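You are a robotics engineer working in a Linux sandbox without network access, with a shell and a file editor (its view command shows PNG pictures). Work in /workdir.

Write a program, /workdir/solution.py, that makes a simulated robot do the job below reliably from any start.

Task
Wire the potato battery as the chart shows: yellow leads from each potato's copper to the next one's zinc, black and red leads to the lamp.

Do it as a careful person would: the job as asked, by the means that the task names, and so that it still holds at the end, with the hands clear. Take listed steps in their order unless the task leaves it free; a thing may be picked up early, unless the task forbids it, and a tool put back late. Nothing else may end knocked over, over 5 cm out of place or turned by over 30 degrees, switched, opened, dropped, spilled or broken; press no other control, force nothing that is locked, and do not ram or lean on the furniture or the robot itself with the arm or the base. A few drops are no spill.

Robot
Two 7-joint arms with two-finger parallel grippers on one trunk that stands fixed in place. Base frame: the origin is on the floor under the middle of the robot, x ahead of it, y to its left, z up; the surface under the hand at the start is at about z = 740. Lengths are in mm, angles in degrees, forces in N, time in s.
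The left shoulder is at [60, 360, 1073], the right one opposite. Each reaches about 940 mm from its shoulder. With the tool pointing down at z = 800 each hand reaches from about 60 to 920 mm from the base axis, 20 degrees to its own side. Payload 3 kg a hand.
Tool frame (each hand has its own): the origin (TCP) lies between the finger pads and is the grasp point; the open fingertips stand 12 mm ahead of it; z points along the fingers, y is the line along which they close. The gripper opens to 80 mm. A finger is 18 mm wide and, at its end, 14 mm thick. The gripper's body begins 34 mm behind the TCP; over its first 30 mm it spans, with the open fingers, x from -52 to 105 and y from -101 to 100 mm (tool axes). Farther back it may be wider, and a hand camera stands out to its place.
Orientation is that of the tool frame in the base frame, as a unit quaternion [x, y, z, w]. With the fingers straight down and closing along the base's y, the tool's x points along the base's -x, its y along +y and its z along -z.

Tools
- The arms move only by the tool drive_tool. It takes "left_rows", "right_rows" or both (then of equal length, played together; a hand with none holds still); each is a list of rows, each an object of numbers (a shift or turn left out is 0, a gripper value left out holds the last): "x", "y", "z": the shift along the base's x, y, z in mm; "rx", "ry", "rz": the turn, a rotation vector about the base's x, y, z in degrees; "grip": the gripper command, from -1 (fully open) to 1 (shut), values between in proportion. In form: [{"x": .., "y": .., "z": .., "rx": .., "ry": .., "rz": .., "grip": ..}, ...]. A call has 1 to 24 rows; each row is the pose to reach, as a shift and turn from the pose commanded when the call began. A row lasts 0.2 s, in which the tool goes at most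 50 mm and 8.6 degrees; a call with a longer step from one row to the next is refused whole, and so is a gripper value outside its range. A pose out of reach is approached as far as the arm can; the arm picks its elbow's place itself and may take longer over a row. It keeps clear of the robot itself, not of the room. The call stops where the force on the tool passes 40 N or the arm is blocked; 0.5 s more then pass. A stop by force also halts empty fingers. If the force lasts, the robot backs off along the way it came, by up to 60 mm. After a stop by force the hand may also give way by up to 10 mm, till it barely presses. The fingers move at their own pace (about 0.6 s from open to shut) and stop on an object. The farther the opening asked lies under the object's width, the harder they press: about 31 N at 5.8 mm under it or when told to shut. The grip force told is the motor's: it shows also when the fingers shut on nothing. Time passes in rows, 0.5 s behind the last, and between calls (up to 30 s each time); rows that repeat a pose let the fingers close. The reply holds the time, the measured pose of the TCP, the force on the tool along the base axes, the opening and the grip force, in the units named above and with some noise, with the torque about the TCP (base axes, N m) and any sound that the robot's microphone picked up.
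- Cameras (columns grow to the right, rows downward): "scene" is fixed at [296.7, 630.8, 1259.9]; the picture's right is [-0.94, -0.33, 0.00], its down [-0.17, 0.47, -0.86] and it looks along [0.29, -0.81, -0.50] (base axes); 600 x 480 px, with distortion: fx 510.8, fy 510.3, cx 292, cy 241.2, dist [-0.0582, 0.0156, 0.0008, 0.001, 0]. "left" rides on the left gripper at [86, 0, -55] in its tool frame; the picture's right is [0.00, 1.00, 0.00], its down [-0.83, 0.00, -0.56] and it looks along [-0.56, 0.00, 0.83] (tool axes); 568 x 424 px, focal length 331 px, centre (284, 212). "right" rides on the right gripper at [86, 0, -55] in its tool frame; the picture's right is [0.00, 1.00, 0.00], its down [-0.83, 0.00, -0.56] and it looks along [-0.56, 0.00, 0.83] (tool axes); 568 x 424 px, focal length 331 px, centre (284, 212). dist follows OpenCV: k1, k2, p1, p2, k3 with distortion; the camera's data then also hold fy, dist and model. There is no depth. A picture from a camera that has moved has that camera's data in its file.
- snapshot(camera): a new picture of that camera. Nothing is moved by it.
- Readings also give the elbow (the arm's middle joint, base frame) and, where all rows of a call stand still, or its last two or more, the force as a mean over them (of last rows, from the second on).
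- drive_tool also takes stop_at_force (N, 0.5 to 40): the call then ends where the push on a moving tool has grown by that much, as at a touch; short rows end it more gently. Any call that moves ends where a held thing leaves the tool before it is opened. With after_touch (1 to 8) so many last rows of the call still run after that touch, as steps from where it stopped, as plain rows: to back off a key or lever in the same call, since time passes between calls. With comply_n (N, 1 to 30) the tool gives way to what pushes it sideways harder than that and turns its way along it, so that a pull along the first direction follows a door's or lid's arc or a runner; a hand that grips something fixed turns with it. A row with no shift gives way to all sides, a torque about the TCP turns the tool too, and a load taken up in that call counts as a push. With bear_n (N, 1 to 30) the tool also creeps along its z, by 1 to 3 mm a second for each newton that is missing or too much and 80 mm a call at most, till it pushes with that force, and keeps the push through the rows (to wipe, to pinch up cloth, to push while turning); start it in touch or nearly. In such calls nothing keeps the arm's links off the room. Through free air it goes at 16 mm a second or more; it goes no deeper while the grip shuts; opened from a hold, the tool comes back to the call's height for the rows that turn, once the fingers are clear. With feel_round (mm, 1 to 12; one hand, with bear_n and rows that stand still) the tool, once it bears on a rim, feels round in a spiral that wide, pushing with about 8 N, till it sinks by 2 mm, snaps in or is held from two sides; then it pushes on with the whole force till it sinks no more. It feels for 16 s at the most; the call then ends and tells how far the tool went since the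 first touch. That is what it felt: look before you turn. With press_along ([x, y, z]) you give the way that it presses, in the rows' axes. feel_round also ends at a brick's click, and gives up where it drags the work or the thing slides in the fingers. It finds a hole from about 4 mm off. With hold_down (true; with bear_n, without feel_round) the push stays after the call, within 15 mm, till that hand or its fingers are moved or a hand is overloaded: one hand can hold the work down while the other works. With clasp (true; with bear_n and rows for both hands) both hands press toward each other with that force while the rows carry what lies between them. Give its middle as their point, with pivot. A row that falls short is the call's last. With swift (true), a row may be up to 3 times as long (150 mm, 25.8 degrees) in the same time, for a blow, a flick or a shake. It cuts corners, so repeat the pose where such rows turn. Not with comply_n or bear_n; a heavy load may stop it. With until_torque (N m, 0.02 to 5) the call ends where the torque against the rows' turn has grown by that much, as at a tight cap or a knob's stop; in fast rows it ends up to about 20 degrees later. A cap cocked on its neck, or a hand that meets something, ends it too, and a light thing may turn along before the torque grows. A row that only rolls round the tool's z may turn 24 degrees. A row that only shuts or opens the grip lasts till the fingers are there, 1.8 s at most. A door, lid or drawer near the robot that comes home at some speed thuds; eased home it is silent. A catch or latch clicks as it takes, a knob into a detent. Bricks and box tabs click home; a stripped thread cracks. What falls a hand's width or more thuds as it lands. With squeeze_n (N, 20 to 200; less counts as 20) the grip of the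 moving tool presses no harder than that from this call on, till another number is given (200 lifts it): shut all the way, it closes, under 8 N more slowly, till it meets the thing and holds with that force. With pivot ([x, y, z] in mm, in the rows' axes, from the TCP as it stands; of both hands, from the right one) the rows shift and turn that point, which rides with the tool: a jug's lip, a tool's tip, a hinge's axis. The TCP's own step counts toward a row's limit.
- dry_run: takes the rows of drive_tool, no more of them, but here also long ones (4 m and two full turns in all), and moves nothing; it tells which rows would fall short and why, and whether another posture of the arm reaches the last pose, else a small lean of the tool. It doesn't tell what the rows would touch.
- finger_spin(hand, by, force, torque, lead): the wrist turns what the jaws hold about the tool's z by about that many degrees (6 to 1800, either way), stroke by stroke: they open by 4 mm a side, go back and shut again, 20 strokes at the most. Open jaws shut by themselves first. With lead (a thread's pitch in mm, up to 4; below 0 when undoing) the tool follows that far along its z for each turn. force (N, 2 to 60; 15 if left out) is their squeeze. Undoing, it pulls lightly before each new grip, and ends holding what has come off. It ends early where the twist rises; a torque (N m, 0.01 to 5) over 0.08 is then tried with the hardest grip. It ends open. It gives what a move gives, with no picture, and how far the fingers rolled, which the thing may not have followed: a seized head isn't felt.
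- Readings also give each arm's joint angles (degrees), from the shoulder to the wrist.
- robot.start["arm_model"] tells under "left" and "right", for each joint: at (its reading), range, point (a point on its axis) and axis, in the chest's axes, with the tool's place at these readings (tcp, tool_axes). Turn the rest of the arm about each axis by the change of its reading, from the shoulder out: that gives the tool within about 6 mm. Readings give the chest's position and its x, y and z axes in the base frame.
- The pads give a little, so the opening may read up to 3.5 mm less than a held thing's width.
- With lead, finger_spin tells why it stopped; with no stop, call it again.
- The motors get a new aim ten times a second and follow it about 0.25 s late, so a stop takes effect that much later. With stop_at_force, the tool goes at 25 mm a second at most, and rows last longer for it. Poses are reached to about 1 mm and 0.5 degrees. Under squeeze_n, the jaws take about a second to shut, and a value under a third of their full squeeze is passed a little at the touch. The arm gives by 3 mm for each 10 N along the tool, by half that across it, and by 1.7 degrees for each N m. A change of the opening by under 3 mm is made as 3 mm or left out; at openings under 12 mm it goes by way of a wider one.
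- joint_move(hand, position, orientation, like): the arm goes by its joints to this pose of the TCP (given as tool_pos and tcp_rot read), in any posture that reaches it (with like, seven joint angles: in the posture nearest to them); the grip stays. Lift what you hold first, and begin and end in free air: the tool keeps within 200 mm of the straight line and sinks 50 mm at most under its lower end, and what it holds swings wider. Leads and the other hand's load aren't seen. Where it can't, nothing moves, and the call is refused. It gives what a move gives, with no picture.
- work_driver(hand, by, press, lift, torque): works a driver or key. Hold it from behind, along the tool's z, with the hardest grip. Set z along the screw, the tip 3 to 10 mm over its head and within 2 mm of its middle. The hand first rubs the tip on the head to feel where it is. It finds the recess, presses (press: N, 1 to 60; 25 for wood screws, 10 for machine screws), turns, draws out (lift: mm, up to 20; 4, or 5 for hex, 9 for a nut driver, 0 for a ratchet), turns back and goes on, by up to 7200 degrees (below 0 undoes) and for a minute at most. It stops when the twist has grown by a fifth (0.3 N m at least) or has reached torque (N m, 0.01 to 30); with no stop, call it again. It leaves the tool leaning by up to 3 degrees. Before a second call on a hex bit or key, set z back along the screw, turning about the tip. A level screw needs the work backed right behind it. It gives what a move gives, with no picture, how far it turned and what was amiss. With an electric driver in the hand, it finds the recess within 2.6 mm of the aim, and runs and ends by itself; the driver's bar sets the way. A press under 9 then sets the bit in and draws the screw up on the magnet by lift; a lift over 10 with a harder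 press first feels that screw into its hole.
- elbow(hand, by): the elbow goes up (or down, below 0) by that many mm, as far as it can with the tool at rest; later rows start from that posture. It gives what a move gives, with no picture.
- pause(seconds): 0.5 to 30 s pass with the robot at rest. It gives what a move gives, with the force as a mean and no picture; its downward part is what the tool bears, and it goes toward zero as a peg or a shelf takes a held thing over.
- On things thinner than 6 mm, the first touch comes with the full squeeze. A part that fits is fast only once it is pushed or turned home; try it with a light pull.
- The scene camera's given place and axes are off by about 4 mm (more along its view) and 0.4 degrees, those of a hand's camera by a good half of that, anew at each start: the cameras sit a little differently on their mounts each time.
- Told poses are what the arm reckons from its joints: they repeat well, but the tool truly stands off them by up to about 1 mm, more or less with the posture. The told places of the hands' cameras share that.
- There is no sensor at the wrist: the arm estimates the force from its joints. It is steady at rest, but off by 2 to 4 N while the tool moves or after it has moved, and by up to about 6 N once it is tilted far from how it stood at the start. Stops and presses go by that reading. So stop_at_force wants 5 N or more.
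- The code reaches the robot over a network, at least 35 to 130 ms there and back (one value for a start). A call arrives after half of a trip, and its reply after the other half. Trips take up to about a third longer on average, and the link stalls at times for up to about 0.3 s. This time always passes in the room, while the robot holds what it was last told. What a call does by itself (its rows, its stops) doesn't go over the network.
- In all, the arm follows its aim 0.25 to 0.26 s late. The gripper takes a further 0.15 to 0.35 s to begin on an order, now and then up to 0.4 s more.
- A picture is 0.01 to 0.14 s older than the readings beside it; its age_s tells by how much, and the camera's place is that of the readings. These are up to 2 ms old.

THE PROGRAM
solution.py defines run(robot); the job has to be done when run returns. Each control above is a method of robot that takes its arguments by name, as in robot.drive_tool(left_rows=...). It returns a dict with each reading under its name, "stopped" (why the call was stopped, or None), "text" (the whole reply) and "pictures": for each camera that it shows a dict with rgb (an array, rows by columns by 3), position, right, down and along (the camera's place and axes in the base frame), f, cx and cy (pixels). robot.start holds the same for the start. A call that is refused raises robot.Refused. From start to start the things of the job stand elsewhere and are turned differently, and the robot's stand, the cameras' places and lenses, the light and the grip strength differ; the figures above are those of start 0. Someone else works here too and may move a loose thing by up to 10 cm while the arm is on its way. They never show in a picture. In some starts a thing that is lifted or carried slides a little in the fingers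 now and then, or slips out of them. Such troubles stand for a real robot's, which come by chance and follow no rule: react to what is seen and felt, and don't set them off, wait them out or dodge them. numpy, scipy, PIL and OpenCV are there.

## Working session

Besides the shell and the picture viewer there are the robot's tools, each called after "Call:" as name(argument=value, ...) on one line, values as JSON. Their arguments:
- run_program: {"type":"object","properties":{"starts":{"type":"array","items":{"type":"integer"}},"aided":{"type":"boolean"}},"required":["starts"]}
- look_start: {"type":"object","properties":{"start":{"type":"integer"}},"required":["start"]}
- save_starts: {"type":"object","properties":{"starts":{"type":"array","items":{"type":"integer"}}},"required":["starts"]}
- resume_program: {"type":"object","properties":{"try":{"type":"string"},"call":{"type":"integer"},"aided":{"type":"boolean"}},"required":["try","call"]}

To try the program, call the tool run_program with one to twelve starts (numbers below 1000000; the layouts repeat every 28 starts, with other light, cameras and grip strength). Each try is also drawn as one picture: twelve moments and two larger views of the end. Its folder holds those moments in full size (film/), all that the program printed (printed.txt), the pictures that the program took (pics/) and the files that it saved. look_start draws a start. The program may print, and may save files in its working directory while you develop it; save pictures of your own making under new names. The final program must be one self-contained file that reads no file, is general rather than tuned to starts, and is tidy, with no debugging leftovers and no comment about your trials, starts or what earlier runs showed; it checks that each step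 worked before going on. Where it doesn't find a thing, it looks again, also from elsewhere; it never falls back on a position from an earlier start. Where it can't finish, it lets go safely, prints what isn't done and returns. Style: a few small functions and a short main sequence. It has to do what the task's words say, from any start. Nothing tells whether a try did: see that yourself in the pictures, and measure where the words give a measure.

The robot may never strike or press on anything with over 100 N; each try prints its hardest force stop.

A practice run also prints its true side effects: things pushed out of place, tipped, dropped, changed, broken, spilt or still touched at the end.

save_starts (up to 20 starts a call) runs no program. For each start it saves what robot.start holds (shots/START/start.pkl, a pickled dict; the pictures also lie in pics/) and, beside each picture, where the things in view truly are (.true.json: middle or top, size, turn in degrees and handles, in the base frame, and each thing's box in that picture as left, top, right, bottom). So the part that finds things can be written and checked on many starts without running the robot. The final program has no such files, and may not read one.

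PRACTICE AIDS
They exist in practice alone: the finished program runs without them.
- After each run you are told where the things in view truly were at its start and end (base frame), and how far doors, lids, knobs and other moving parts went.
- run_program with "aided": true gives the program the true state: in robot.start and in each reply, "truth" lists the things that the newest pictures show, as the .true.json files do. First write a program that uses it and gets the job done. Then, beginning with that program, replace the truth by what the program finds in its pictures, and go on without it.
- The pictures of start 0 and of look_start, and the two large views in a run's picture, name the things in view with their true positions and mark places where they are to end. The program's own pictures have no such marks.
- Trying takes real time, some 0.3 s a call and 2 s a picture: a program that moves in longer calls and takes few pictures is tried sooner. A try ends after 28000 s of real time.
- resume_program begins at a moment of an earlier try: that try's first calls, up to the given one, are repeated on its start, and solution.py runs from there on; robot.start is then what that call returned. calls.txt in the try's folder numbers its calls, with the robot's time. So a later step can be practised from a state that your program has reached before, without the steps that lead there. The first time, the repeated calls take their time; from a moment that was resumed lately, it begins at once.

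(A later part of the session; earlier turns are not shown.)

```bash
cd /workdir && ls && wc -l src/*.py && cat vi.py && sed -n 1,200p src/55_hanging.py
```

```text
__pycache__
build.sh
d1.py
data.py
dev.py
devlib.py
ed.py
ho.py
io_.py
kin.py
lay.py
m1.py
mk.sh
mkheld.py
mon.sh
ortho.py
pics
recal.py
runs
shots
sm.py
sn1.py
sn2.py
solution.py
src
src_021
src_026
src_032
src_034
src_035
src_035pre
src_036
src_038
start0
strips.pkl
t1.py
t10.py
t11.py
t12.py
t13.py
t14.py
t15.py
t16.py
t17.py
t18.py
t19.py
t2.py
t20.py
t21.py
t22.py
t23.pkl
t23.py
t24.py
t25.py
t26.py
t27.py
t28.py
t29.py
t3.py
t30.py
t31.py
t4.py
t40.py
t41.py
t42.py
t5.py
t50.py
t51.py
t52.py
t6.py
t60.py
t61.py
t62.py
t63.py
t64.py
t65.py
t66.py
t7.py
t70.py
t71.py
t72.py
t73.py
t74.py
t8.py
t9.py
t_cal.py
t_cal2.py
tile.py
tl.py
truth.py
vi.py
view
vr.py
vw.py
   179 src/10_base.py
   181 src/20_motion.py
   215 src/30_board.py
    85 src/40_cords.py
   191 src/50_plugs.py
    44 src/55_hanging.py
   138 src/60_layout.py
   185 src/70_grasp.py
   167 src/75_take.py
   231 src/80_pass.py
   191 src/85_insert.py
   264 src/95_main.py
  2071 total
from vw import *
# vi.py run cols scale i j a-b ...   (look indices as in notes.txt)
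idx=[k for a in sys.argv[4:] for k in (range(int(a.split('-')[0]),int(a.split('-')[1])+1) if '-' in a else [int(a)])]
ims=[]
for p in load_run('runs/'+sys.argv[1],idx=set(idx)):
    i=cv2.resize(rgb(p),None,fx=float(sys.argv[3]),fy=float(sys.argv[3]),interpolation=cv2.INTER_AREA); cv2.putText(i,'#%d %s %d'%(p.meta['i'],p.hand,p.meta['t']),(4,14),0,.45,(0,255,0),1); ims.append(i)
cv2.imwrite('view/a.png',tile(ims,int(sys.argv[2])))


# ---------------------------------------------------------------- what hangs in the air

def hanging_cord(pictures, colour, top):
    """Points along the cord of one colour that hangs from a point; the pictures look along y."""
    maps, found = [cord_map(picture, colour) for picture in pictures], []
    for picture, image in zip(pictures, maps):
        rays = picture.ray(crest_pixels(image))[:, None]
        points = picture.eye + rays * (top[1] + np.arange(-90.0, 90)[:, None] - picture.eye[1]) / rays[..., 1:2]
        score = np.min([other.lookup(seen, points) for other, seen in zip(pictures, maps)], 0)
        score *= (np.abs(points[..., 0] - top[0]) < 90) & (np.abs(points[..., 2] - top[2] + 230) < 200)
        found.append(points[np.arange(len(points)), score.argmax(1)][score.max(1) > 0.45])
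    return thin_out(np.concatenate(found))


def hanging_plugs(pictures, cord, kinds):
    """The plugs at a hanging cord's lower ends, the lowest first."""
    ends = [point for point, group in zip(cord, cKDTree(cord).query_ball_point(cord, 9.0)) if point[2] <= cord[group, 2].min()]
    plugs = []
    for end, kind in itertools.product(sorted(ends, key=lambda point: point[2])[:5], kinds):
        plug = fit_at_end(pictures, kind, end, -Z)
        if plug.score > 0.6:
            plugs.append(plug)
    distinct = [plug for plug in plugs if all(np.linalg.norm(plug.middle - other.middle) > 10 or other.score <= plug.score for other in plugs)]
    return sorted(distinct, key=lambda plug: plug.middle[2])


def strip_direction(pictures, plug):
    """The direction of a copper strip's width, from how wide it looks in each picture."""
    first = unit(np.cross(plug.axis, X))
    options = np.array([turn(plug.axis, roll) @ first for roll in range(0, 180, 2)])
    offsets, shifts, score = np.arange(-8, 8.1, 0.2), np.arange(-1.2, 1.25, 0.1)[:, None], 0
    for picture in pictures:
        across = unit(np.cross(plug.axis, plug.middle - picture.eye))
        patch = picture.lookup(picture.log, plug.at(BODY / 2 + np.arange(7.0, 14, 0.5))[:, None] + offsets[:, None] * across)
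        step = np.pad(np.linalg.norm(np.median(patch[:, 4:] - patch[:, :-4], 0), axis=1), 2)
        warm, yellow = patch[..., 0] - patch[..., 1], patch[..., 1] - patch[..., 2]
        copper = np.cumsum(np.median(np.clip((warm - 0.28) / 0.15, -1, 1) * (yellow > warm / 4), 0))
        facing = np.abs(options @ across)
        half = 3.55 * facing + 0.7 * np.sqrt(1 - facing ** 2)
        edges = sum(np.interp(shifts + side * half, offsets, step / (step + 0.25) + side * 0.07 * copper) for side in (-1, 1))
        score = score + (edges - 0.2 * shifts ** 2).max(0)
    return options[score.argmax()]
```

```bash
cd /workdir && cat src/10_base.py src/50_plugs.py
```

```text
"""Wire the potato battery.

Each lead is lifted off the table, its plugs are passed from hand to hand until one
hand holds them along their axis, and they are pushed into their holes under sight.
Lengths are in mm; poses are (position, rotation matrix) in the base frame.
"""
import functools
import itertools

import cv2
import numpy as np
from scipy import ndimage, optimize, sparse, stats
from scipy.sparse import csgraph
from scipy.spatial import cKDTree
from scipy.spatial.transform import Rotation

X, Y, Z = np.eye(3)
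HANDS = ("left", "right")
SIDE = {"left": 1, "right": -1}
OTHER = {"left": "right", "right": "left"}
CAMERA_AT, CAMERA_PITCH = np.array([86.0, 0.0, -55.0]), 34.0
PADS = np.array([[0.0, -45.0, 2.0], [0.0, 45.0, 2.0]])
WRIST, EASY_REACH, PLAIN_POSTURE = 207.0, 765.0, [-30, -30, 0, 150, 0, 60, -30]

TABLE, POTATO_TOP, RACK_TOP = 740.0, 47.5, 27.5
POTATOES = [(x, y) for x in (-45, 45) for y in (98, 0, -98)]
HOLES = {"1Zn": (-45, 118, 0), "1Cu": (-45, 78, 0), "2Zn": (-45, 20, 0), "2Cu": (-45, -20, 0),
         "3Zn": (-45, -78, 0), "3Cu": (-45, -118, 0), "4Zn": (45, -118, 0), "4Cu": (45, -78, 0),
         "5Zn": (45, -20, 0), "5Cu": (45, 20, 0), "6Zn": (45, 78, 0), "6Cu": (45, 118, 0),
         "black socket": (-45, 187.2, 4), "red socket": (45, 187.2, 4)}
LEADS = [("yellow", {"copper": f"{n}Cu", "zinc": f"{n + 1}Zn"}) for n in range(1, 6)]
LEADS += [("black", {"zinc": "1Zn", "black": "black socket"}), ("red", {"copper": "6Cu", "red": "red socket"})]
LAMP_FITTINGS = [(-45, 186, 0), (0, 186, 8), (45, 186, 0)]
USUAL_TINT = np.array([0.04, 0.0, 0.11])
COLOURS = ("yellow", "black", "red")
LAMP_LEAD = {"zinc": "black", "copper": "red"}
BODY, RADIUS, TIP, SLEEVE, CORD = 26.0, 6.5, 18.0, 7.0, 290.0
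REACH, CORD_OUTLET = BODY / 2 + TIP, (BODY + SLEEVE + 6) * Z
GRIP_APART, V_PITCH, PATIENCE = 22.5, 50.0, 24


class Setback(Exception):
    """A step did not work out; the lead in work is begun anew."""


class LostFromSight(Setback):
    """A plug is not where it was seen a moment ago."""


# ---------------------------------------------------------------- geometry

def unit(v):
    v = np.asarray(v, float)
    return v / (np.linalg.norm(v, axis=-1, keepdims=True) + 1e-12)


def turn(axis, degrees):
    return Rotation.from_rotvec(unit(axis) * np.radians(degrees)).as_matrix()


def rotvec(R):
    return np.degrees(Rotation.from_matrix(R).as_rotvec())


def angle(a, b):
    return np.degrees(np.arccos(np.clip(unit(a) @ unit(b), -1, 1)))


def level_with(a, b):
    """The smallest turn that takes one direction to another."""
    return turn(np.cross(a, b) + 1e-9 * X, angle(a, b))


def frame(z, x):
    """Tool axes with the fingers along z and the camera's side towards x."""
    z = unit(z)
    x = unit(x - z * (x @ z))
    return np.column_stack([x, np.cross(z, x), z])


def viewpoint(eye, target, up):
    """The tool pose that puts the hand's camera at eye, looking at target."""
    R = frame(target - eye, up) @ turn(Y, CAMERA_PITCH)
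    return eye - R @ CAMERA_AT, R


def grid(xs, ys, z):
    return np.stack(np.broadcast_arrays(xs[:, None], ys[None, :], float(z)), -1)


def box_points(xs, ys, zs):
    return np.array(list(itertools.product(xs, ys, zs)), float)


def sample(image, uv, nearest=False):
    """The image's values at the pixels uv (any shape); zero outside."""
    flat = np.asarray(uv, np.float32).reshape(-1, 2)
    count = len(flat)
    flat = np.resize(flat, (count // 1024 + 1, 1024, 2))
    out = cv2.remap(image, flat, None, cv2.INTER_NEAREST if nearest else cv2.INTER_LINEAR)
    return out.reshape((-1,) + image.shape[2:])[:count].reshape(uv.shape[:-1] + image.shape[2:])


@functools.lru_cache(maxsize=8)
def beside_fingers(shape, opening):
    """One where a hand's camera sees past its own fingers."""
    down, across = np.indices(shape) - np.array(shape)[:, None, None] / 2
    return np.float32((down < 80) | (np.abs(across) < 1.55 * opening - 6))


def kept(make):
    """Keeps a map with values from 0 to 1 with its picture, in bytes."""
    @functools.wraps(make)
    def get(picture, *arguments):
        if (make, arguments) not in picture.maps:
            picture.maps[make, arguments] = np.uint8(np.clip(make(picture, *arguments), 0, 1) * 255)
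        return picture.maps[make, arguments] * np.float32(1 / 255)

    return get


@functools.lru_cache(maxsize=7)
def logarithm(picture, tint):
    """A picture's colours on a logarithmic scale, without the camera's cast."""
    return cv2.LUT(picture.rgb, np.float32(np.log(np.arange(256.0) + 10)[:, None, None] - tint))


class Picture:
    """A picture of a hand's camera, placed by the hand's pose and the camera's calibration."""

    def __init__(self, data, hand, pose, opening, correction, tint):
        self.hand, self.pose, self.tint, self.rgb, self.maps = hand, pose, tint, data["rgb"], {}
        self.f, self.centre = data["f"], np.array([data["cx"], data["cy"]]) - 0.5
        self.told = np.column_stack([data["right"], data["down"], data["along"]])
        self.clear = beside_fingers(self.rgb.shape[:2], round(opening))
        self.correct(correction)

    def correct(self, correction):
        self.eye = self.pose[0] + self.pose[1] @ CAMERA_AT + self.told @ correction[:3]
        self.axes = self.told @ Rotation.from_rotvec(np.radians(correction[3:])).as_matrix()

    @property
    def log(self):
        return logarithm(self, tuple(self.tint))

    @property
    def light(self):
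        return cv2.transform(self.log, np.full((1, 3), 1 / 3))

    @property
    def warm(self):
        """Red over green; grey has none of it."""
        return self.log[..., 0] - self.log[..., 1]

    @property
    def yellow(self):
        """Green over blue; grey has none of it."""
        return self.log[..., 1] - self.log[..., 2]

    def project(self, points):
        local = (points - self.eye) @ self.axes
        return self.f * local[..., :2] / np.maximum(local[..., 2:], 1.0) + self.centre

    def ray(self, uv):
        xy = (np.asarray(uv, float) - self.centre) / self.f
        return unit(np.concatenate([xy, np.ones_like(xy[..., :1])], -1) @ self.axes.T)

    def on_level(self, uv, z):
        ray = self.ray(uv)
        return self.eye + ray * ((z - self.eye[2]) / ray[..., 2])[..., None]

    def lookup(self, image, points):
        return sample(image, self.project(points))


def share(pictures, test, points):
    """For each point, the share of the pictures that show it in which it passes a colour test."""
    seen = sum(p.lookup(p.clear, points) for p in pictures)
    return sum(p.lookup(p.clear * test(p), points) for p in pictures) / np.maximum(seen, 1)


# ---------------------------------------------------------------- plugs

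@kept
def plug_map(picture, kind):
    """From 0 to 1: how much each pixel has the colour of such a plug's body."""
    def near(warm, yellow, warm_spread, yellow_spread):
        return np.exp(-(((picture.warm - warm) / warm_spread) ** 2 + ((picture.yellow - yellow) / yellow_spread) ** 2) ** 2 / 2)

    if kind == "copper":
        return near(0.58, 0.62, 0.22, 0.3) * np.clip((picture.light - 3.5) / 0.4, 0, 1)
    if kind == "red":
        return near(1.0, 0.05, 0.42, 0.22)
    if kind == "black":
        return near(0, 0, 0.15, 0.15) * np.clip((4.55 - picture.light) / 0.35, 0, 1)
    return near(0, 0, 0.09, 0.09) * np.clip((picture.light - 3.9) / 0.3, 0, 1)


class Plug:
    """A plug as seen: the middle of its body, its axis (towards the tip) and how well it fits the pictures.

    A copper plug also has the direction of its strip's width; for round pins that is zero.
    """

    def __init__(self, kind, middle, axis, score=0.0, strip=np.zeros(3)):
        self.kind, self.middle, self.axis, self.score, self.strip, self.colour = kind, middle, axis, score, strip, None

    def at(self, along):
        return self.middle + np.multiply.outer(along, self.axis)

    def in_tool(self, pose):
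        return Plug(self.kind, (self.middle - pose[0]) @ pose[1], self.axis @ pose[1], self.score, self.strip @ pose[1])

    def clamped(self):
        """The plug, given in a tool's axes, as the closed pads align it."""
        return Plug(self.kind, self.middle * [1, 0, 1], unit(self.axis * [1, 0, 1]), self.score, self.strip)

    def in_room(self, pose):
        return Plug(self.kind, pose[0] + pose[1] @ self.middle, pose[1] @ self.axis, self.score, pose[1] @ self.strip)


def outline_of_body():
    """Points round the body's outline: along its axis (-1 to 1), across it, and on its end faces' rims."""
    rim = np.radians([15, 35, 55, 125, 145, 165])
    sides = [(along, across, 0) for along in np.linspace(-0.8, 0.8, 5) for across in (-1, 1)]
    return np.array(sides + [(end, np.cos(a), end * np.sin(a)) for end in (-1, 1) for a in rim])


OUTLINE = outline_of_body()


def plug_fit(picture, colour, middles, axes, blur):
    """How well each pose explains one picture, and how much of it the picture shows."""
    view = middles - picture.eye
    gap = blur * np.linalg.norm(view[0]) / picture.f
    across = unit(np.cross(axes, view))
    rim = np.cross(across, axes) * -np.sign((axes * view).sum(1))[:, None]
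    basis = np.stack([axes, across, rim], 1)

    def pixels(local):
        return picture.project(middles[:, None] + np.asarray(local, float) @ basis)

    def contrast(a, b):
        return np.tanh(np.linalg.norm(sample(picture.log, a) - sample(picture.log, b), axis=-1) / 0.5)

    size = np.array([BODY / 2, RADIUS, RADIUS])
    inner, outer, core = pixels(OUTLINE * (size - gap)), pixels(OUTLINE * (size + gap)), pixels(OUTLINE * size * 0.55)
    pin, left, right = (pixels([(BODY / 2 + along, off, 0) for along in (6, 9, 12, 15)]) for off in (0, -5, 5))
    sleeve = pixels([(-BODY / 2 - along, off, 0) for along in (2, 5) for off in (-1.5, 1.5)])
    edge = contrast(inner, outer) + sample(colour, inner) - 0.7 * sample(colour, outer) + 0.5 * sample(colour, core)
    ends = 0.3 * np.minimum(contrast(pin, left), contrast(pin, right)).mean(1) + 0.15 * sample(colour, sleeve).mean(1)
    shown = sample(picture.clear, outer)
    return ((edge * shown).mean(1) + ends * shown.mean(1)) / 2.5, shown.mean(1)


def search(scores, poses, blurs):
    """Draws ever narrower round the best poses (middle and axis); returns the very best and its score."""
    draw = np.random.default_rng(0).normal
    for blur in blurs:
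        poses[:, 3:] = unit(poses[:, 3:])
        score = scores(poses, blur)
        best = poses[np.argsort(-score)[:30]]
        alike = best * np.where(best[:, 3:] @ best[0, 3:] < 0, -1, 1)[:, None] ** [0, 0, 0, 1, 1, 1]
        scatter = np.linalg.cholesky(np.cov(alike.T) + np.diag(np.repeat([0.1, 0.005], 3) ** 2))
        drawn = best[np.minimum(np.abs(draw(size=280) * 10), 29).astype(int)] + 0.7 * draw(size=(280, 6)) @ scatter.T
        poses = np.r_[best, drawn, best * [1, 1, 1, -1, -1, -1]]
    return best[0, :3], best[0, 3:], score.max()


def scattered(middle, axis, spread, lean):
    shifts, leans = np.random.default_rng(1).normal(size=(2, 1200, 3))
    return np.c_[middle + shifts * spread, axis + leans * lean]


def likeness(pictures, kind, middles, axes, blur):
    fits = np.array([plug_fit(picture, plug_map(picture, kind), middles, axes, blur) for picture in pictures])
    return fits[:, 0].sum(0) / np.maximum(fits[:, 1].sum(0), 0.7 * len(pictures))


def fit_plug(pictures, kind, middle, axis, spread, lean):
    """The pose near a guess that explains the pictures' colours best."""
    def scores(poses, blur):
        return likeness(pictures, kind, poses[:, :3], poses[:, 3:], blur) - (poses[:, 3:] @ axis < 0)

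    return Plug(kind, *search(scores, scattered(middle, axis, spread, lean), np.geomspace(np.clip(spread, 1.5, 3.5), 1.2, 9)))


def fit_at_end(pictures, kind, end, along):
    """The plug at a cord's end, where the cord may be kinked."""
    def scores(poses, blur):
        return likeness(pictures, kind, poses[:, :3], poses[:, 3:], blur) - (poses[:, 3:] @ along < -0.1)

    fits = []
    for lean, offsets in ((0.3, [21]), (0.7, [21]), (0.35, [8, -5, -17])):
        poses = scattered(end, along, 4.0, lean)
        poses[:, :3] += np.resize(offsets, (len(poses), 1)) * unit(poses[:, 3:])
        fits.append(search(scores, poses, np.geomspace(3.5, 1.2, 9)))
    return Plug(kind, *max(fits, key=lambda fit: fit[2]))


@functools.lru_cache
def sharp_edges(kind, from_behind):
    """Points on a plug's edges with their outward normals: along the axis, across it, and towards the far front rim."""
    def arc(along, radius, side, degrees):
        return [(along, radius * c, radius * s, 0.72 * s, c, 0.72 * s)
                for c, s in zip(np.cos(np.radians(degrees)), side * np.sin(np.radians(degrees)))]

    def flanks(alongs, radius):
        return [(along, side * radius, 0, 0, side, 0) for along in alongs for side in (-1, 1)]

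    rows = flanks(np.linspace(-9, 11, 5), RADIUS) + arc(13, RADIUS, 1, (25, 45, 65, 115, 135, 155))
    rows += arc(-12.3, 6.3, -1, (20, 35, 50, 130, 145, 160))
    if from_behind:
        rows += arc(-12, 6.3, 1, (45, 75, 105, 135)) + arc(-20.1, 2.4, -1, (20, 45, 135, 160)) + flanks([-18.6], 2.6)
    else:
        rows += arc(13, RADIUS, -1, range(30, 151, 20))
    rows += [(REACH, across, 1.8 * (kind == "copper"), 0.72, 0, 0.72) for across in (-0.3, -0.1, 0.1, 0.3)]
    return np.array(rows + flanks((22, 25.5), 1.7) * (kind != "copper"))


def sharpness(picture, kind, poses, blur):
    """How strongly a close picture changes across the edges of a plug in each pose."""
    middles, axes = poses[:, :3], poses[:, 3:]
    view = middles - picture.eye
    gap, from_behind = blur * np.linalg.norm(view[0]) / picture.f, bool(axes[0] @ view[0] > 0)
    across, edges = unit(np.cross(axes, view)), sharp_edges(kind, from_behind)
    basis = np.stack([axes, across, np.cross(across, axes) * (-1 if from_behind else 1)], 1)
    inner, outer = (picture.lookup(picture.log, middles[:, None] + (edges[:, :3] + k * gap * edges[:, 3:]) @ basis) for k in (-1, 1))
    step = np.linalg.norm(inner - outer, axis=-1)
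    return (step / (step + 0.3)).mean(1)


def sharpen(pictures, plug):
    """The plug's pose, made exact by its edges in close pictures."""
    def scores(poses, blur):
        return np.mean([sharpness(picture, plug.kind, poses, blur) for picture in pictures], 0) - (poses[:, 3:] @ plug.axis < 0.9)

    return Plug(plug.kind, *search(scores, scattered(plug.middle, plug.axis, 1.2, 0.08), np.geomspace(2.5, 0.9, 10)))


def fit_held(picture, pose, plug):
    """A plug between the pads, in the tool's axes; it may have slid or swivelled there from where it was."""
    position, R = pose
    grey = np.exp(-((picture.warm / 0.16) ** 2 + (picture.yellow / 0.16) ** 2) ** 2 / 2)
    colour = grey if plug.kind in ("zinc", "black") else np.clip(picture.warm / 0.2 - 0.75, 0, 1)
    inside = np.r_[box_points((-12, -4, 4), (-4.5, 4.5), [0]), box_points([-12], (-3.5, 3.5), (-4, 4)), box_points((-15, -18), (-2, 2), [0])]

    def scores(poses, blur):
        middles, axes = position + poses[:, :3] @ R.T, poses[:, 3:] @ R.T
        basis = np.stack([axes, np.broadcast_to(R[:, 1], axes.shape), np.cross(axes, R[:, 1])], 1)
        filled = picture.lookup(colour, middles[:, None] + inside @ basis).mean(1)
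        skew = 0.004 * poses[:, 1] ** 2 + 12 * poses[:, 4] ** 2 + (poses[:, 3:] @ plug.axis < 0.6)
        return sharpness(picture, plug.kind, np.c_[middles, axes], blur) + 0.4 * (filled - 1) - skew

    def unmoved(poses, blur):
        change = (poses - np.r_[plug.middle, plug.axis]) * [1, 0, 1, 33, 0, 33]
        return scores(poses, blur) + 0.055 - 0.01 * (change ** 2).sum(1)

    fits = []
    for judge, swivel, spread in ((unmoved, 0, 0.8), (scores, 0, 1.5), (scores, 0, 4.0), (scores, -16, 3.0), (scores, 16, 3.0)):
        M = turn(Y, swivel)
        poses = scattered(M @ plug.middle, M @ plug.axis, [spread, 0.6, spread], [0.03 * spread, 0.005, 0.03 * spread])
        fits.append(search(judge, poses, np.geomspace(2.2, 0.9, 10)))
    return Plug(plug.kind, *max(fits, key=lambda fit: fit[2]), plug.strip)


def blob_map(picture, kind, distance):
    """Peaks at 1 in the middle of patches that have a plug's colour and are at least as wide."""
    colour, size = plug_map(picture, kind), 3.5 * picture.f / distance
    return (cv2.GaussianBlur(colour, (0, 0), size) - cv2.GaussianBlur(colour, (0, 0), 4 * size)) * 1.6 * picture.clear
```

```bash
cd /workdir && cat src/20_motion.py src/30_board.py src/40_cords.py
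```

```text
# ---------------------------------------------------------------- the arms

class Arm:
    """One arm's kinematics, to tell ahead whether its joints allow a way."""

    def __init__(self, start, hand):
        model, chest = start["arm_model"][hand], np.array(start["chest axes"]).T
        origin = np.array(start["chest position"])
        self.zero, self.range = np.radians(model["at"]), np.radians(model["range"])
        self.points, self.axes = model["point"] @ chest.T + origin, model["axis"] @ chest.T
        self.tcp, self.tool = chest @ model["tcp"] + origin, chest @ np.array(model["tool_axes"]).T

    def forward(self, joints):
        R, shift, points, axes = np.eye(3), np.zeros(3), [], []
        turns = Rotation.from_rotvec(self.axes * (joints - self.zero)[:, None]).as_matrix()
        for point, axis, M in zip(self.points, self.axes, turns):
            points.append(R @ point + shift)
            axes.append(R @ axis)
            shift, R = shift + R @ (point - M @ point), R @ M
        return R @ self.tcp + shift, R @ self.tool, np.array(points), np.array(axes)

    def follow(self, joints, poses):
        """The joints at the end of a way, and the least room (degrees) that they have on its second half."""
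        low, high = self.range.T
        room = []
        for position, R in poses:
            for _ in range(4):
                at, tool, points, axes = self.forward(joints)
                error = np.r_[(position - at) / 300, np.radians(rotvec(R @ tool.T))]
                J = np.r_[np.cross(axes, at - points).T / 300, axes.T]
                inverse = J.T @ np.linalg.inv(J @ J.T + 1e-3 * np.eye(6))
                strain = (2 * joints - low - high) / (high - low)
                step = inverse @ error - (np.eye(7) - inverse @ J) @ (0.1 * strain ** 5)
                joints = np.clip(joints + step * min(1, 0.4 / np.abs(step).max()), low, high)
            spare = np.minimum(joints - low - np.radians([0, 0, 0, 20, 0, 0, 0]), high - joints)
            room.append(np.degrees(spare.min()) - 300 * np.linalg.norm(error))
        return joints, min(room[len(room) // 2:])

    def plan(self, joints, start, goal):
        """The better of the two ways round for the wrist: (way, joints at its end, room)."""
        swing = unit(np.cross(start[1][:, 2], goal[1][:, 2]) + 1e-9 * X), angle(start[1][:, 2], goal[1][:, 2])
        roll = rotvec((turn(*swing) @ start[1]).T @ goal[1])[2]
        options = []
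        for twist in (roll, roll - 360 * np.sign(roll)):
            way = Way(start, goal[0] - start[0], swing, twist)
            count = 2 + int(max(way.length / 100, way.turned / 20))
            options.append((way, *self.follow(joints, [way.at(t) for t in np.linspace(0, 1, count + 1)[1:]])))
            if options[-1][2] > 8 or abs(roll) < 25:
                break
        return max(options, key=lambda option: option[2])


class Way:
    """A straight move, along which the tool swings its axis over and rolls about it."""

    def __init__(self, start, shift, swing, twist):
        self.start, self.shift, self.swing, self.twist = start, shift, swing, twist
        self.length, self.turned = np.linalg.norm(shift), np.hypot(swing[1], twist)

    def at(self, t):
        return self.start[0] + t * self.shift, turn(self.swing[0], t * self.swing[1]) @ self.start[1] @ turn(Z, t * self.twist)


class Rig:
    """The robot, with its last readings and its cameras' calibration."""

    def __init__(self, robot):
        self.robot, self.state = robot, robot.start
        self.arms = {hand: Arm(robot.start, hand) for hand in HANDS}
        self.correction = {hand: np.zeros(6) for hand in HANDS}
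        self.tint = {hand: USUAL_TINT for hand in HANDS}
        self.aim = {hand: self.pose(hand) for hand in HANDS}
        self.shut, self.snaps, self.thuds = dict.fromkeys(HANDS, False), 0, 0

    def pose(self, hand):
        return np.array(self.state[hand + "_tool_pos"]), Rotation.from_quat(self.state[hand + "_tcp_rot"]).as_matrix()

    def joints(self, hand):
        return np.radians(self.state[hand + "_joint angles"])

    def width(self, hand):
        return self.state[hand + "_grip_width"]

    def force(self, hand):
        return np.array(self.state[hand + "_contact_force"])

    def stretch(self, hand, pose):
        """How far a pose puts the wrist from the shoulder."""
        return np.linalg.norm(pose[0] - WRIST * pose[1][:, 2] - self.arms[hand].points[1])

    def within_reach(self, hand, pose):
        """The pose, drawn level towards the shoulder as far as the arm needs."""
        inward = unit((self.arms[hand].points[1] - pose[0]) * [1, 1, 0])
        return pose[0] + inward * 1.15 * max(self.stretch(hand, pose) - EASY_REACH, 0), pose[1]

    def plan(self, hand, goal):
        return self.arms[hand].plan(self.joints(hand), self.aim[hand], goal)

    def hear(self, reply, moved=()):
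        """Keeps a reply. After a stop, the next rows count from where the hands stand."""
        self.state = reply
        self.snaps += "snap" in reply["text"]
        self.thuds += "thud" in reply["text"]
        log_reply(self)  # dev
        if reply["stopped"] or "out of reach" in reply["text"]:
            for hand in HANDS:
                if hand in moved or np.linalg.norm(self.pose(hand)[0] - self.aim[hand][0]) > 2.5:
                    self.aim[hand] = self.pose(hand)
        return reply["stopped"]

    def rows(self, poses):
        def row(hand, position, R):
            step = np.r_[position - self.aim[hand][0], rotvec(R @ self.aim[hand][1].T)]
            return dict(zip(("x", "y", "z", "rx", "ry", "rz"), step.tolist()))

        return {hand + "_rows": [row(hand, *pose) for pose in path] for hand, path in poses.items()}

    def drive(self, poses, **options):
        """One call through the listed poses of each hand; tells why it stopped, if it did."""
        reply = self.robot.drive_tool(**self.rows(poses), **options)
        self.aim.update({hand: path[-1] for hand, path in poses.items()})
        return self.hear(reply, poses)

    def move(self, goals, step=45.0, again=True):
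        """Takes the hands to their goals together, starting and ending gently; an arm that falls short raises its elbow and goes on."""
        ways = {hand: self.plan(hand, goal)[0] for hand, goal in goals.items()}
        rows = max(max(way.length / step, way.turned / 7.5) for way in ways.values())
        count = int(rows + (1.9 if rows > 1 else 1))
        pace = np.ones(count)
        pace[[0, -1]] = 0.55
        times = np.cumsum(pace) / pace.sum()
        for part in np.array_split(times, (count - 1) // 22 + 1):
            stopped = self.drive({hand: [way.at(t) for t in part] for hand, way in ways.items()})
            short = [hand for hand, way in ways.items() if self.missed(hand, way.at(part[-1]))]
            if stopped or (short and not again):
                raise Setback(f"a move fell short ({stopped or 'out of reach'})")
            if short:
                self.hear(self.robot.elbow(hand=short[0], by=300), short)
                return self.move(goals, step, again=False)

    def unwind(self, hand, pose):
        """Goes to a pose by the joints, into the arm's plain posture with the elbow on top."""
        self.hear(self.robot.joint_move(hand=hand, position=pose[0].tolist(), like=PLAIN_POSTURE,
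                                        orientation=Rotation.from_matrix(pose[1]).as_quat().tolist()))
        self.aim[hand] = self.pose(hand)

    def can_go(self, hand, stations):
        """Whether the joints have room on the way through the stations, and the robot finds it in reach."""
        joints, pose, path = self.joints(hand), self.aim[hand], []
        for goal in stations:
            way, joints, room = self.arms[hand].plan(joints, pose, goal)
            pose, path = goal, path + [way.at(t) for t in (1 / 3, 2 / 3, 1)]
            if room < 4:
                return False
        return "fall short" not in self.robot.dry_run(**self.rows({hand: path}))["text"]

    def missed(self, hand, goal):
        position, R = self.pose(hand)
        return np.linalg.norm(position - goal[0]) > 6 or np.linalg.norm(rotvec(R @ goal[1].T)) > 4

    def shift(self, hand, by, step=45.0):
        position, R = self.aim[hand]
        self.move({hand: (position + by, R)}, step)

    def grip(self, hand, width):
        self.shut[hand] = width == 0
        if self.hear(self.robot.drive_tool(**{hand + "_rows": [{"grip": max(1 - width / 40, -1)}]}), [hand]):
            raise Setback("the fingers met something")
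        return self.width(hand)

    def has_plug(self, hand):
        return 9.5 < self.width(hand) < 14.5

    def wait(self, seconds):
        self.hear(self.robot.pause(seconds=seconds))

    def look(self, hand):
        data = self.robot.snapshot(camera=hand)["pictures"][hand]
        return Picture(data, hand, self.pose(hand), self.width(hand), self.correction[hand], self.tint[hand])


# ---------------------------------------------------------------- the board

def is_potato(picture):
    return (picture.yellow > 0.26) & (picture.warm < 0.17)


def rough_board(pictures):
    """The middle of the six potatoes, or None where they are not in view."""
    xs, ys = np.arange(250.0, 850, 2), np.arange(-500.0, 400, 2)
    seen = share(pictures, is_potato, grid(xs, ys, TABLE + POTATO_TOP))
    pattern = np.full((91, 161), -0.5, np.float32)
    for x, y in POTATOES:
        cv2.ellipse(pattern, (80 + y // 2, 45 + x // 2), (19, 13), 0, 0, 360, 1, -1)
    match = cv2.filter2D(seen, -1, pattern, borderType=cv2.BORDER_CONSTANT)
    i, j = np.unravel_index(match.argmax(), match.shape)
    return np.array([xs[i], ys[j], TABLE + POTATO_TOP]) if match.max() > 0.4 * (pattern > 0).sum() else None


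def find_hole(picture, near, reach):
    """The pixel of a potato's hole that lies within reach of a point, or None."""
    steps = np.arange(-reach - 7, reach + 7.1, 0.5)
    points = grid(steps + near[0], steps + near[1], near[2])
    patch = picture.lookup(picture.log, points)
    flesh = np.median(patch.reshape(-1, 3), 0)
    if patch.min() <= 0 or flesh[1] - flesh[2] < 0.2 or flesh[0] - flesh[1] > 0.2:
        return None
    change = patch - flesh
    weight = np.maximum(-2 * change.mean(2), (change[..., 2] - change[..., 1]) / 0.27)
    labels, count = ndimage.label(weight > 0.55)
    for label in range(1, count + 1):
        spot = labels == label
        if 30 < spot.sum() < 260 and not (spot[[0, -1]].any() or spot[:, [0, -1]].any()):
            mass = np.clip(weight - 0.3, 0, 0.5) * ndimage.binary_dilation(spot, iterations=2)
            middle = (points * mass[..., None]).sum((0, 1)) / mass.sum()
            if np.linalg.norm(middle - near) < reach:
                return picture.project(middle)
    return None


def find_socket(picture, near, reach):
    """The pixel of a lamp's socket within reach of a point, by its concentric rings, or None."""
    steps, bearings = np.arange(-reach, reach + 0.1, 0.25), np.radians(np.arange(0, 360, 15))
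    middles = grid(steps + near[0], steps + near[1], near[2]).reshape(-1, 3)
    rings = np.arange(1.0, 5.6, 0.5)[:, None, None] * np.column_stack([np.cos(bearings), np.sin(bearings), 0 * bearings])
    light = picture.lookup(picture.light, middles[:, None, None] + rings)
    roundness = light.mean(2).var(1) / (light.var((1, 2)) + 0.002)
    return picture.project(middles[roundness.argmax()]) if roundness.max() > 0.6 else None


def find_pads(pictures):
    """The pixels of the middles of an open hand's two dark pads."""
    grey = np.percentile([picture.rgb[300:].mean(2) for picture in pictures], 70, axis=0)
    dark = ndimage.binary_opening(grey < 0.6 * np.median(grey), np.ones((3, 3)))
    labels = ndimage.label(dark)[0]
    pads = [np.bincount(half[half > 0], minlength=1).argmax() for half in np.array_split(labels, 2, axis=1)]
    return np.array([ndimage.center_of_mass(ndimage.binary_fill_holes(labels == pad))[::-1] for pad in pads]) + [0, 300]


class Board:
    """The board's place. Its own axes start in the middle of the potatoes' tops."""

    def __init__(self, middle, yaw=0.0):
        self.middle, self.yaw, self.R = middle, yaw, turn(Z, yaw)

    def point(self, local):
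        return self.middle + np.asarray(local, float) @ self.R.T

    def local(self, points):
        return (points - self.middle) @ self.R


def calibrate(pictures, middle):
    """Fits the board's place and both cameras' mounts to the holes and the fingers' pads in the pictures."""
    holes = np.array([hole for name, hole in HOLES.items() if name[0].isdigit()], float)
    prior = np.r_[np.zeros(4), [0.05, 0.05, 0.05, 0.5, 0.5, 0.5] * 2]
    views = [[picture for picture in pictures if picture.hand == hand] for hand in HANDS]
    pads = [(own[0], own[0].pose[0] + PADS @ own[0].pose[1].T, find_pads(own)) for own in views]

    def apply(guess):
        corrections = dict(zip(HANDS, guess[4:].reshape(2, 6)))
        for picture in pictures:
            picture.correct(corrections[picture.hand])
        return Board(middle + guess[:3], guess[3]), corrections

    def misfit(guess, sightings):
        points = apply(guess)[0].point(holes)
        errors = [p.project(points[k]) - pixel for p, k, pixel in sightings] + [(p.project(at) - pixels).ravel() for p, at, pixels in pads] * 4
        return np.concatenate(errors + [prior * guess])

    guess = np.zeros(16)
    for reach in (11, 7, 4):
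        points = apply(guess)[0].point(holes)
        sightings = [(p, k, find_hole(p, point, reach)) for p in pictures for k, point in enumerate(points)]
        sightings = [sighting for sighting in sightings if sighting[2] is not None]
        if any(sum(p.hand == hand for p, _, _ in sightings) < 15 for hand in HANDS):
            raise Setback("too few of the board's holes were seen")
        guess = optimize.least_squares(misfit, guess, args=(sightings,), loss="soft_l1", f_scale=0.7).x
    return apply(guess)


def follow_board(pictures, board):
    """The board's place by the outlines of its potatoes; it is light and may have been pushed aside."""
    steps, bearings = np.arange(-300.0, 300), np.radians(np.arange(5, 360, 10))
    seen = cv2.GaussianBlur(share(pictures, is_potato, board.point(grid(steps, steps, 0))), (0, 0), 2.0)
    rim = np.column_stack([np.cos(bearings), np.sin(bearings)])
    rim = rim / (np.abs(rim) ** 2.6).sum(1, keepdims=True) ** (1 / 2.6)
    rings = np.array(POTATOES)[:, None, None] + rim * (np.array([27.5, 41]) + np.array([-7, -2, 2, 7])[:, None, None])

    def misfit(guess):
        points = guess[:2] + rings @ turn(Z, guess[2])[:2, :2].T
        return sample(seen, points[..., ::-1] - steps[0]).mean((0, 2)) @ [-1, -1, 1, 1]

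    guess = np.zeros(3)
    if misfit(guess) > -1:
        guess = min(box_points(range(-108, 109, 6), range(-108, 109, 6), range(-21, 22, 3)), key=misfit)
    fit = optimize.minimize(misfit, guess, method="Nelder-Mead", options={"initial_simplex": guess + np.r_[[[0, 0, 0]], 2 * np.eye(3)]})
    follow_board.last = fit.x, fit.fun  # dev
    moved = np.linalg.norm(fit.x[:2]) + 2 * abs(fit.x[2]) > 2 and fit.fun < -0.6
    return Board(board.point([*fit.x[:2], 0]), board.yaw + fit.x[2]) if moved else board


def tint_of(pictures, board):
    """A camera's colour cast, judged by the potatoes."""
    points = board.point([(x, y, 0) for x, y in POTATOES])
    flesh = np.concatenate([(p.lookup(p.log, points) + p.tint)[p.lookup(p.clear, points) > 0.9] for p in pictures])
    return np.median(flesh - flesh[:, 1:2], 0) - [0.09, 0.0, -0.33]


class Scenery:
    """What stands on the table, as a map of heights; its axes are those that the board had at first."""
    XS, YS = np.arange(-340.0, 440, 2), np.arange(-620.0, 680, 2)

    def __init__(self, board, pictures):
        self.point, self.local, self.table = board.point, board.local, board.middle[2] - POTATO_TOP
        self.x, self.y = np.meshgrid(self.XS, self.YS, indexing="ij")
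        self.heights = np.full(self.x.shape, self.table, np.float32)
        self.add(self.x > 285, 1000)
        self.rack_holes = np.concatenate([self.add_rack(pictures, 1, 6), self.add_rack(pictures, -1, 8)])
        self.add_chart(pictures)
        self.without_board = self.heights
        self.place(board)

    def place(self, board):
        self.board, self.heights = board, self.without_board
        x, y, _ = np.moveaxis(board.local(self.level(0)), -1, 0)
        self.add((np.abs(x) < 101) & (y > -158) & (y < 221), 20.5)
        self.add((np.abs(x) < 66) & (np.abs(y - 187) < 25), POTATO_TOP + 4)
        self.add(np.hypot(x, y - 187) < 10, POTATO_TOP + 20)
        for px, py in POTATOES:
            self.add(np.abs((x - px) / 29) ** 3 + np.abs((y - py) / 42) ** 3 < 1, POTATO_TOP)

    def add(self, where, height):
        self.heights = np.where(where, np.maximum(self.heights, self.table + height), self.heights).astype(np.float32)

    def level(self, height):
        return self.point(grid(self.XS, self.YS, height - POTATO_TOP))

    def add_rack(self, pictures, side, holes):
        """Finds the rack on one side of the board; returns its holes."""
        wood = share(pictures, lambda p: (p.warm > 0.17) & (p.warm < 0.6) & (p.yellow < 0.75 * p.warm + 0.05), self.level(RACK_TOP))
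        wood *= (np.abs(self.y - 31 - 280 * side) < 95) & (np.abs(self.x) < 260)
        half = np.array([20 * holes - 6, 21.5])

        def outline(x, y, yaw):
            return np.maximum(np.abs(x * np.cos(yaw) + y * np.sin(yaw)) - half[0], np.abs(y * np.cos(yaw) - x * np.sin(yaw)) - half[1])

        fits = []
        for yaw in np.radians(np.arange(-15, 15.1, 0.75)):
            distance = outline(*np.mgrid[-180:181:2, -80:81:2], yaw)
            match = cv2.filter2D(wood, -1, np.float32((distance < 0) - 0.5 * (distance < 8)))
            fits.append((match.max(), yaw, np.unravel_index(match.argmax(), match.shape)))
        _, yaw, cell = max(fits)
        self.add(outline(self.x - self.x[cell], self.y - self.y[cell], yaw) < 1, RACK_TOP)
        along = 40 * (np.arange(holes) - (holes - 1) / 2)[:, None] * [np.cos(yaw), np.sin(yaw), 0]
        return self.point([self.x[cell], self.y[cell], RACK_TOP - POTATO_TOP] + along)

    def add_chart(self, pictures):
        """Finds the chart by the lower edge of its tan panel."""
        tan = share(pictures, lambda p: (p.yellow > 0.17) & (p.warm < 0.3), self.level(52)) > 0.5
        tan = ndimage.binary_opening(tan & (self.x > 118) & (np.abs(self.y - 31) < 330), np.ones((5, 9)))
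        edge = np.where(tan.any(0), self.XS[tan.argmax(0)], np.inf)
        if np.isfinite(edge).sum() < 100:
            raise Setback("the chart was not seen")
        inside = edge < np.percentile(edge[np.isfinite(edge)], 30) + 14
        slope, offset = stats.siegelslopes(edge[inside], self.YS[inside])
        first, last = self.YS[inside][[0, -1]]
        behind = self.x - (offset - 16 + slope * self.y)
        self.add((behind > 0) & (np.abs(self.y - (first + last) / 2) < 214), np.minimum(behind * 3.55 + 3, 310))

    def with_posts(self, tops):
        """The heights, with upright plugs that reach up to the given points."""
        heights = self.heights.copy()
        for top in tops:
            x, y, _ = self.local(top)
            heights[np.hypot(self.x - x, self.y - y) < RADIUS + 1] = top[2]
        return heights

    def height(self, points, heights=None):
        cells = (self.local(points)[..., 1::-1] - [self.YS[0], self.XS[0]]) / 2
        return np.maximum(sample(self.heights if heights is None else heights, cells, nearest=True), self.table)

    def is_hemmed_in(self, point):
        """Whether a point lies down between the board and the chart or a rack."""
        x, y, _ = self.local(point)
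        return -130 < x < 160 and abs(y - 31) < 235 and point[2] < self.table + 20

    def shows(self, picture, points):
        """Whether the picture has a free view of the points."""
        rise = (picture.eye - points) / np.maximum(picture.eye[2] - points[..., 2:], 20)
        free = picture.lookup(picture.clear, points) > 0.9
        for climb in (7, 18, 40):
            free &= self.height(points + climb * rise) < points[..., 2] + climb
        return free


# ---------------------------------------------------------------- cords

@kept
def cord_map(picture, colour):
    """From 0 to 1: how much each pixel looks like the middle of a cord of that colour."""
    if colour == "yellow":
        value = (picture.yellow - 1.2 * np.maximum(picture.warm - 0.2, 0)) / 0.3
    elif colour == "red":
        value = (picture.warm - 1.6 * np.maximum(picture.yellow, 0)) / 0.4
    else:
        value = -(picture.light + 1.5 * np.maximum(np.abs(picture.warm) + np.abs(picture.yellow) - 0.2, 0)) / 0.6
    value = cv2.GaussianBlur(value, (0, 0), 1.0)
    ridge = cv2.morphologyEx(value, cv2.MORPH_TOPHAT, cv2.getStructuringElement(cv2.MORPH_ELLIPSE, (13, 13)))
    if colour == "black":
        ridge *= np.abs(picture.warm) + np.abs(picture.yellow) < 0.3
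    else:
        ridge *= value > 0.4
    peak = cv2.dilate(ridge, np.ones((5, 5)))
    return ridge / np.maximum(peak, 0.7) * picture.clear


def sweep(pictures, maps, seeds, scenery, rise, pool):
    """Slides each picture's seed pixels along their rays till the other pictures' maps agree.

    Seeds within pool pixels of each other vote together. Returns the points and their scores.
    """
    found, scores = [np.zeros((0, 3))], [np.zeros(0)]
    for picture, pixels in zip(pictures, seeds):
        low = scenery.local(picture.on_level(pixels, scenery.table + 20))
        pixels = pixels[(np.abs(low[:, 0] - 35) < 275) & (np.abs(low[:, 1] - 30) < 500)]
        if not len(pixels):
            continue
        points = picture.on_level(pixels[:, None], scenery.table + rise)
        votes, seen = np.zeros((2,) + points.shape[:2])
        for other, image in zip(pictures, maps):
            if other is not picture and np.linalg.norm(other.eye - picture.eye) < 260:
                shown = scenery.shows(other, points)
                votes += shown * other.lookup(image, points)
                seen += shown
        score = votes / np.maximum(seen + 0.4, 2.4) * (points[..., 2] > scenery.height(points) - 2) - rise / 2000
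        near = np.linalg.norm(pixels[:, None] - pixels, axis=2) <= pool
        score = (2 * near @ score / near.sum(1, keepdims=True) + score) / 3
        best = np.arange(len(pixels)), score.argmax(1)
        rival = np.where(np.abs(rise - rise[best[1], None]) > (7 if pool else 25), score, 0).max(1)
        found.append(points[best])
        scores.append(score[best] * (score[best] > rival + 0.07))
    return np.concatenate(found), np.concatenate(scores)


def crest_pixels(image):
    crest = (image >= cv2.dilate(image, np.ones((1, 5)))) | (image >= cv2.dilate(image, np.ones((5, 1))))
    pixels = np.argwhere(crest & (image > 0.6))[:, ::-1]
    return pixels[np.unique(pixels // 3, axis=0, return_index=True)[1]]


def trace_cords(pictures, scenery, colour):
    """Points along the cords of one colour."""
    maps = [cord_map(picture, colour) for picture in pictures]
    rise = np.r_[np.arange(0.5, 60, 1.0), np.arange(60, 200, 2.0)]
    points, scores = sweep(pictures, maps, [crest_pixels(image) for image in maps], scenery, rise, 7)
    on_table = np.abs(scenery.local(points)[:, 1] - 31) < 482
    return thin_out(points[(scores > 0.5) & on_table & (cKDTree(scenery.board.point(LAMP_FITTINGS)).query(points)[0] > 17)])


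def thin_out(points):
    """Averages the points along each cord and drops stray ones."""
    if len(points) < 10:
        return np.zeros((0, 3))
    groups = [group for group in cKDTree(points).query_ball_point(points, 3.0) if len(group) > 2]
    points = np.array([points[group].mean(0) for group in groups]).reshape(-1, 3)
    points = points[np.unique(points // 2.5, axis=0, return_index=True)[1]]
    return points[piece_sizes(points) > 9]


def piece_sizes(points):
    """For each point, the number of points in its connected piece of cord."""
    _, piece = csgraph.connected_components(links(points))
    return np.bincount(piece)[piece]


def links(points, reach=7.0):
    tree = cKDTree(points)
    return tree.sparse_distance_matrix(tree, reach).tocsr()
```

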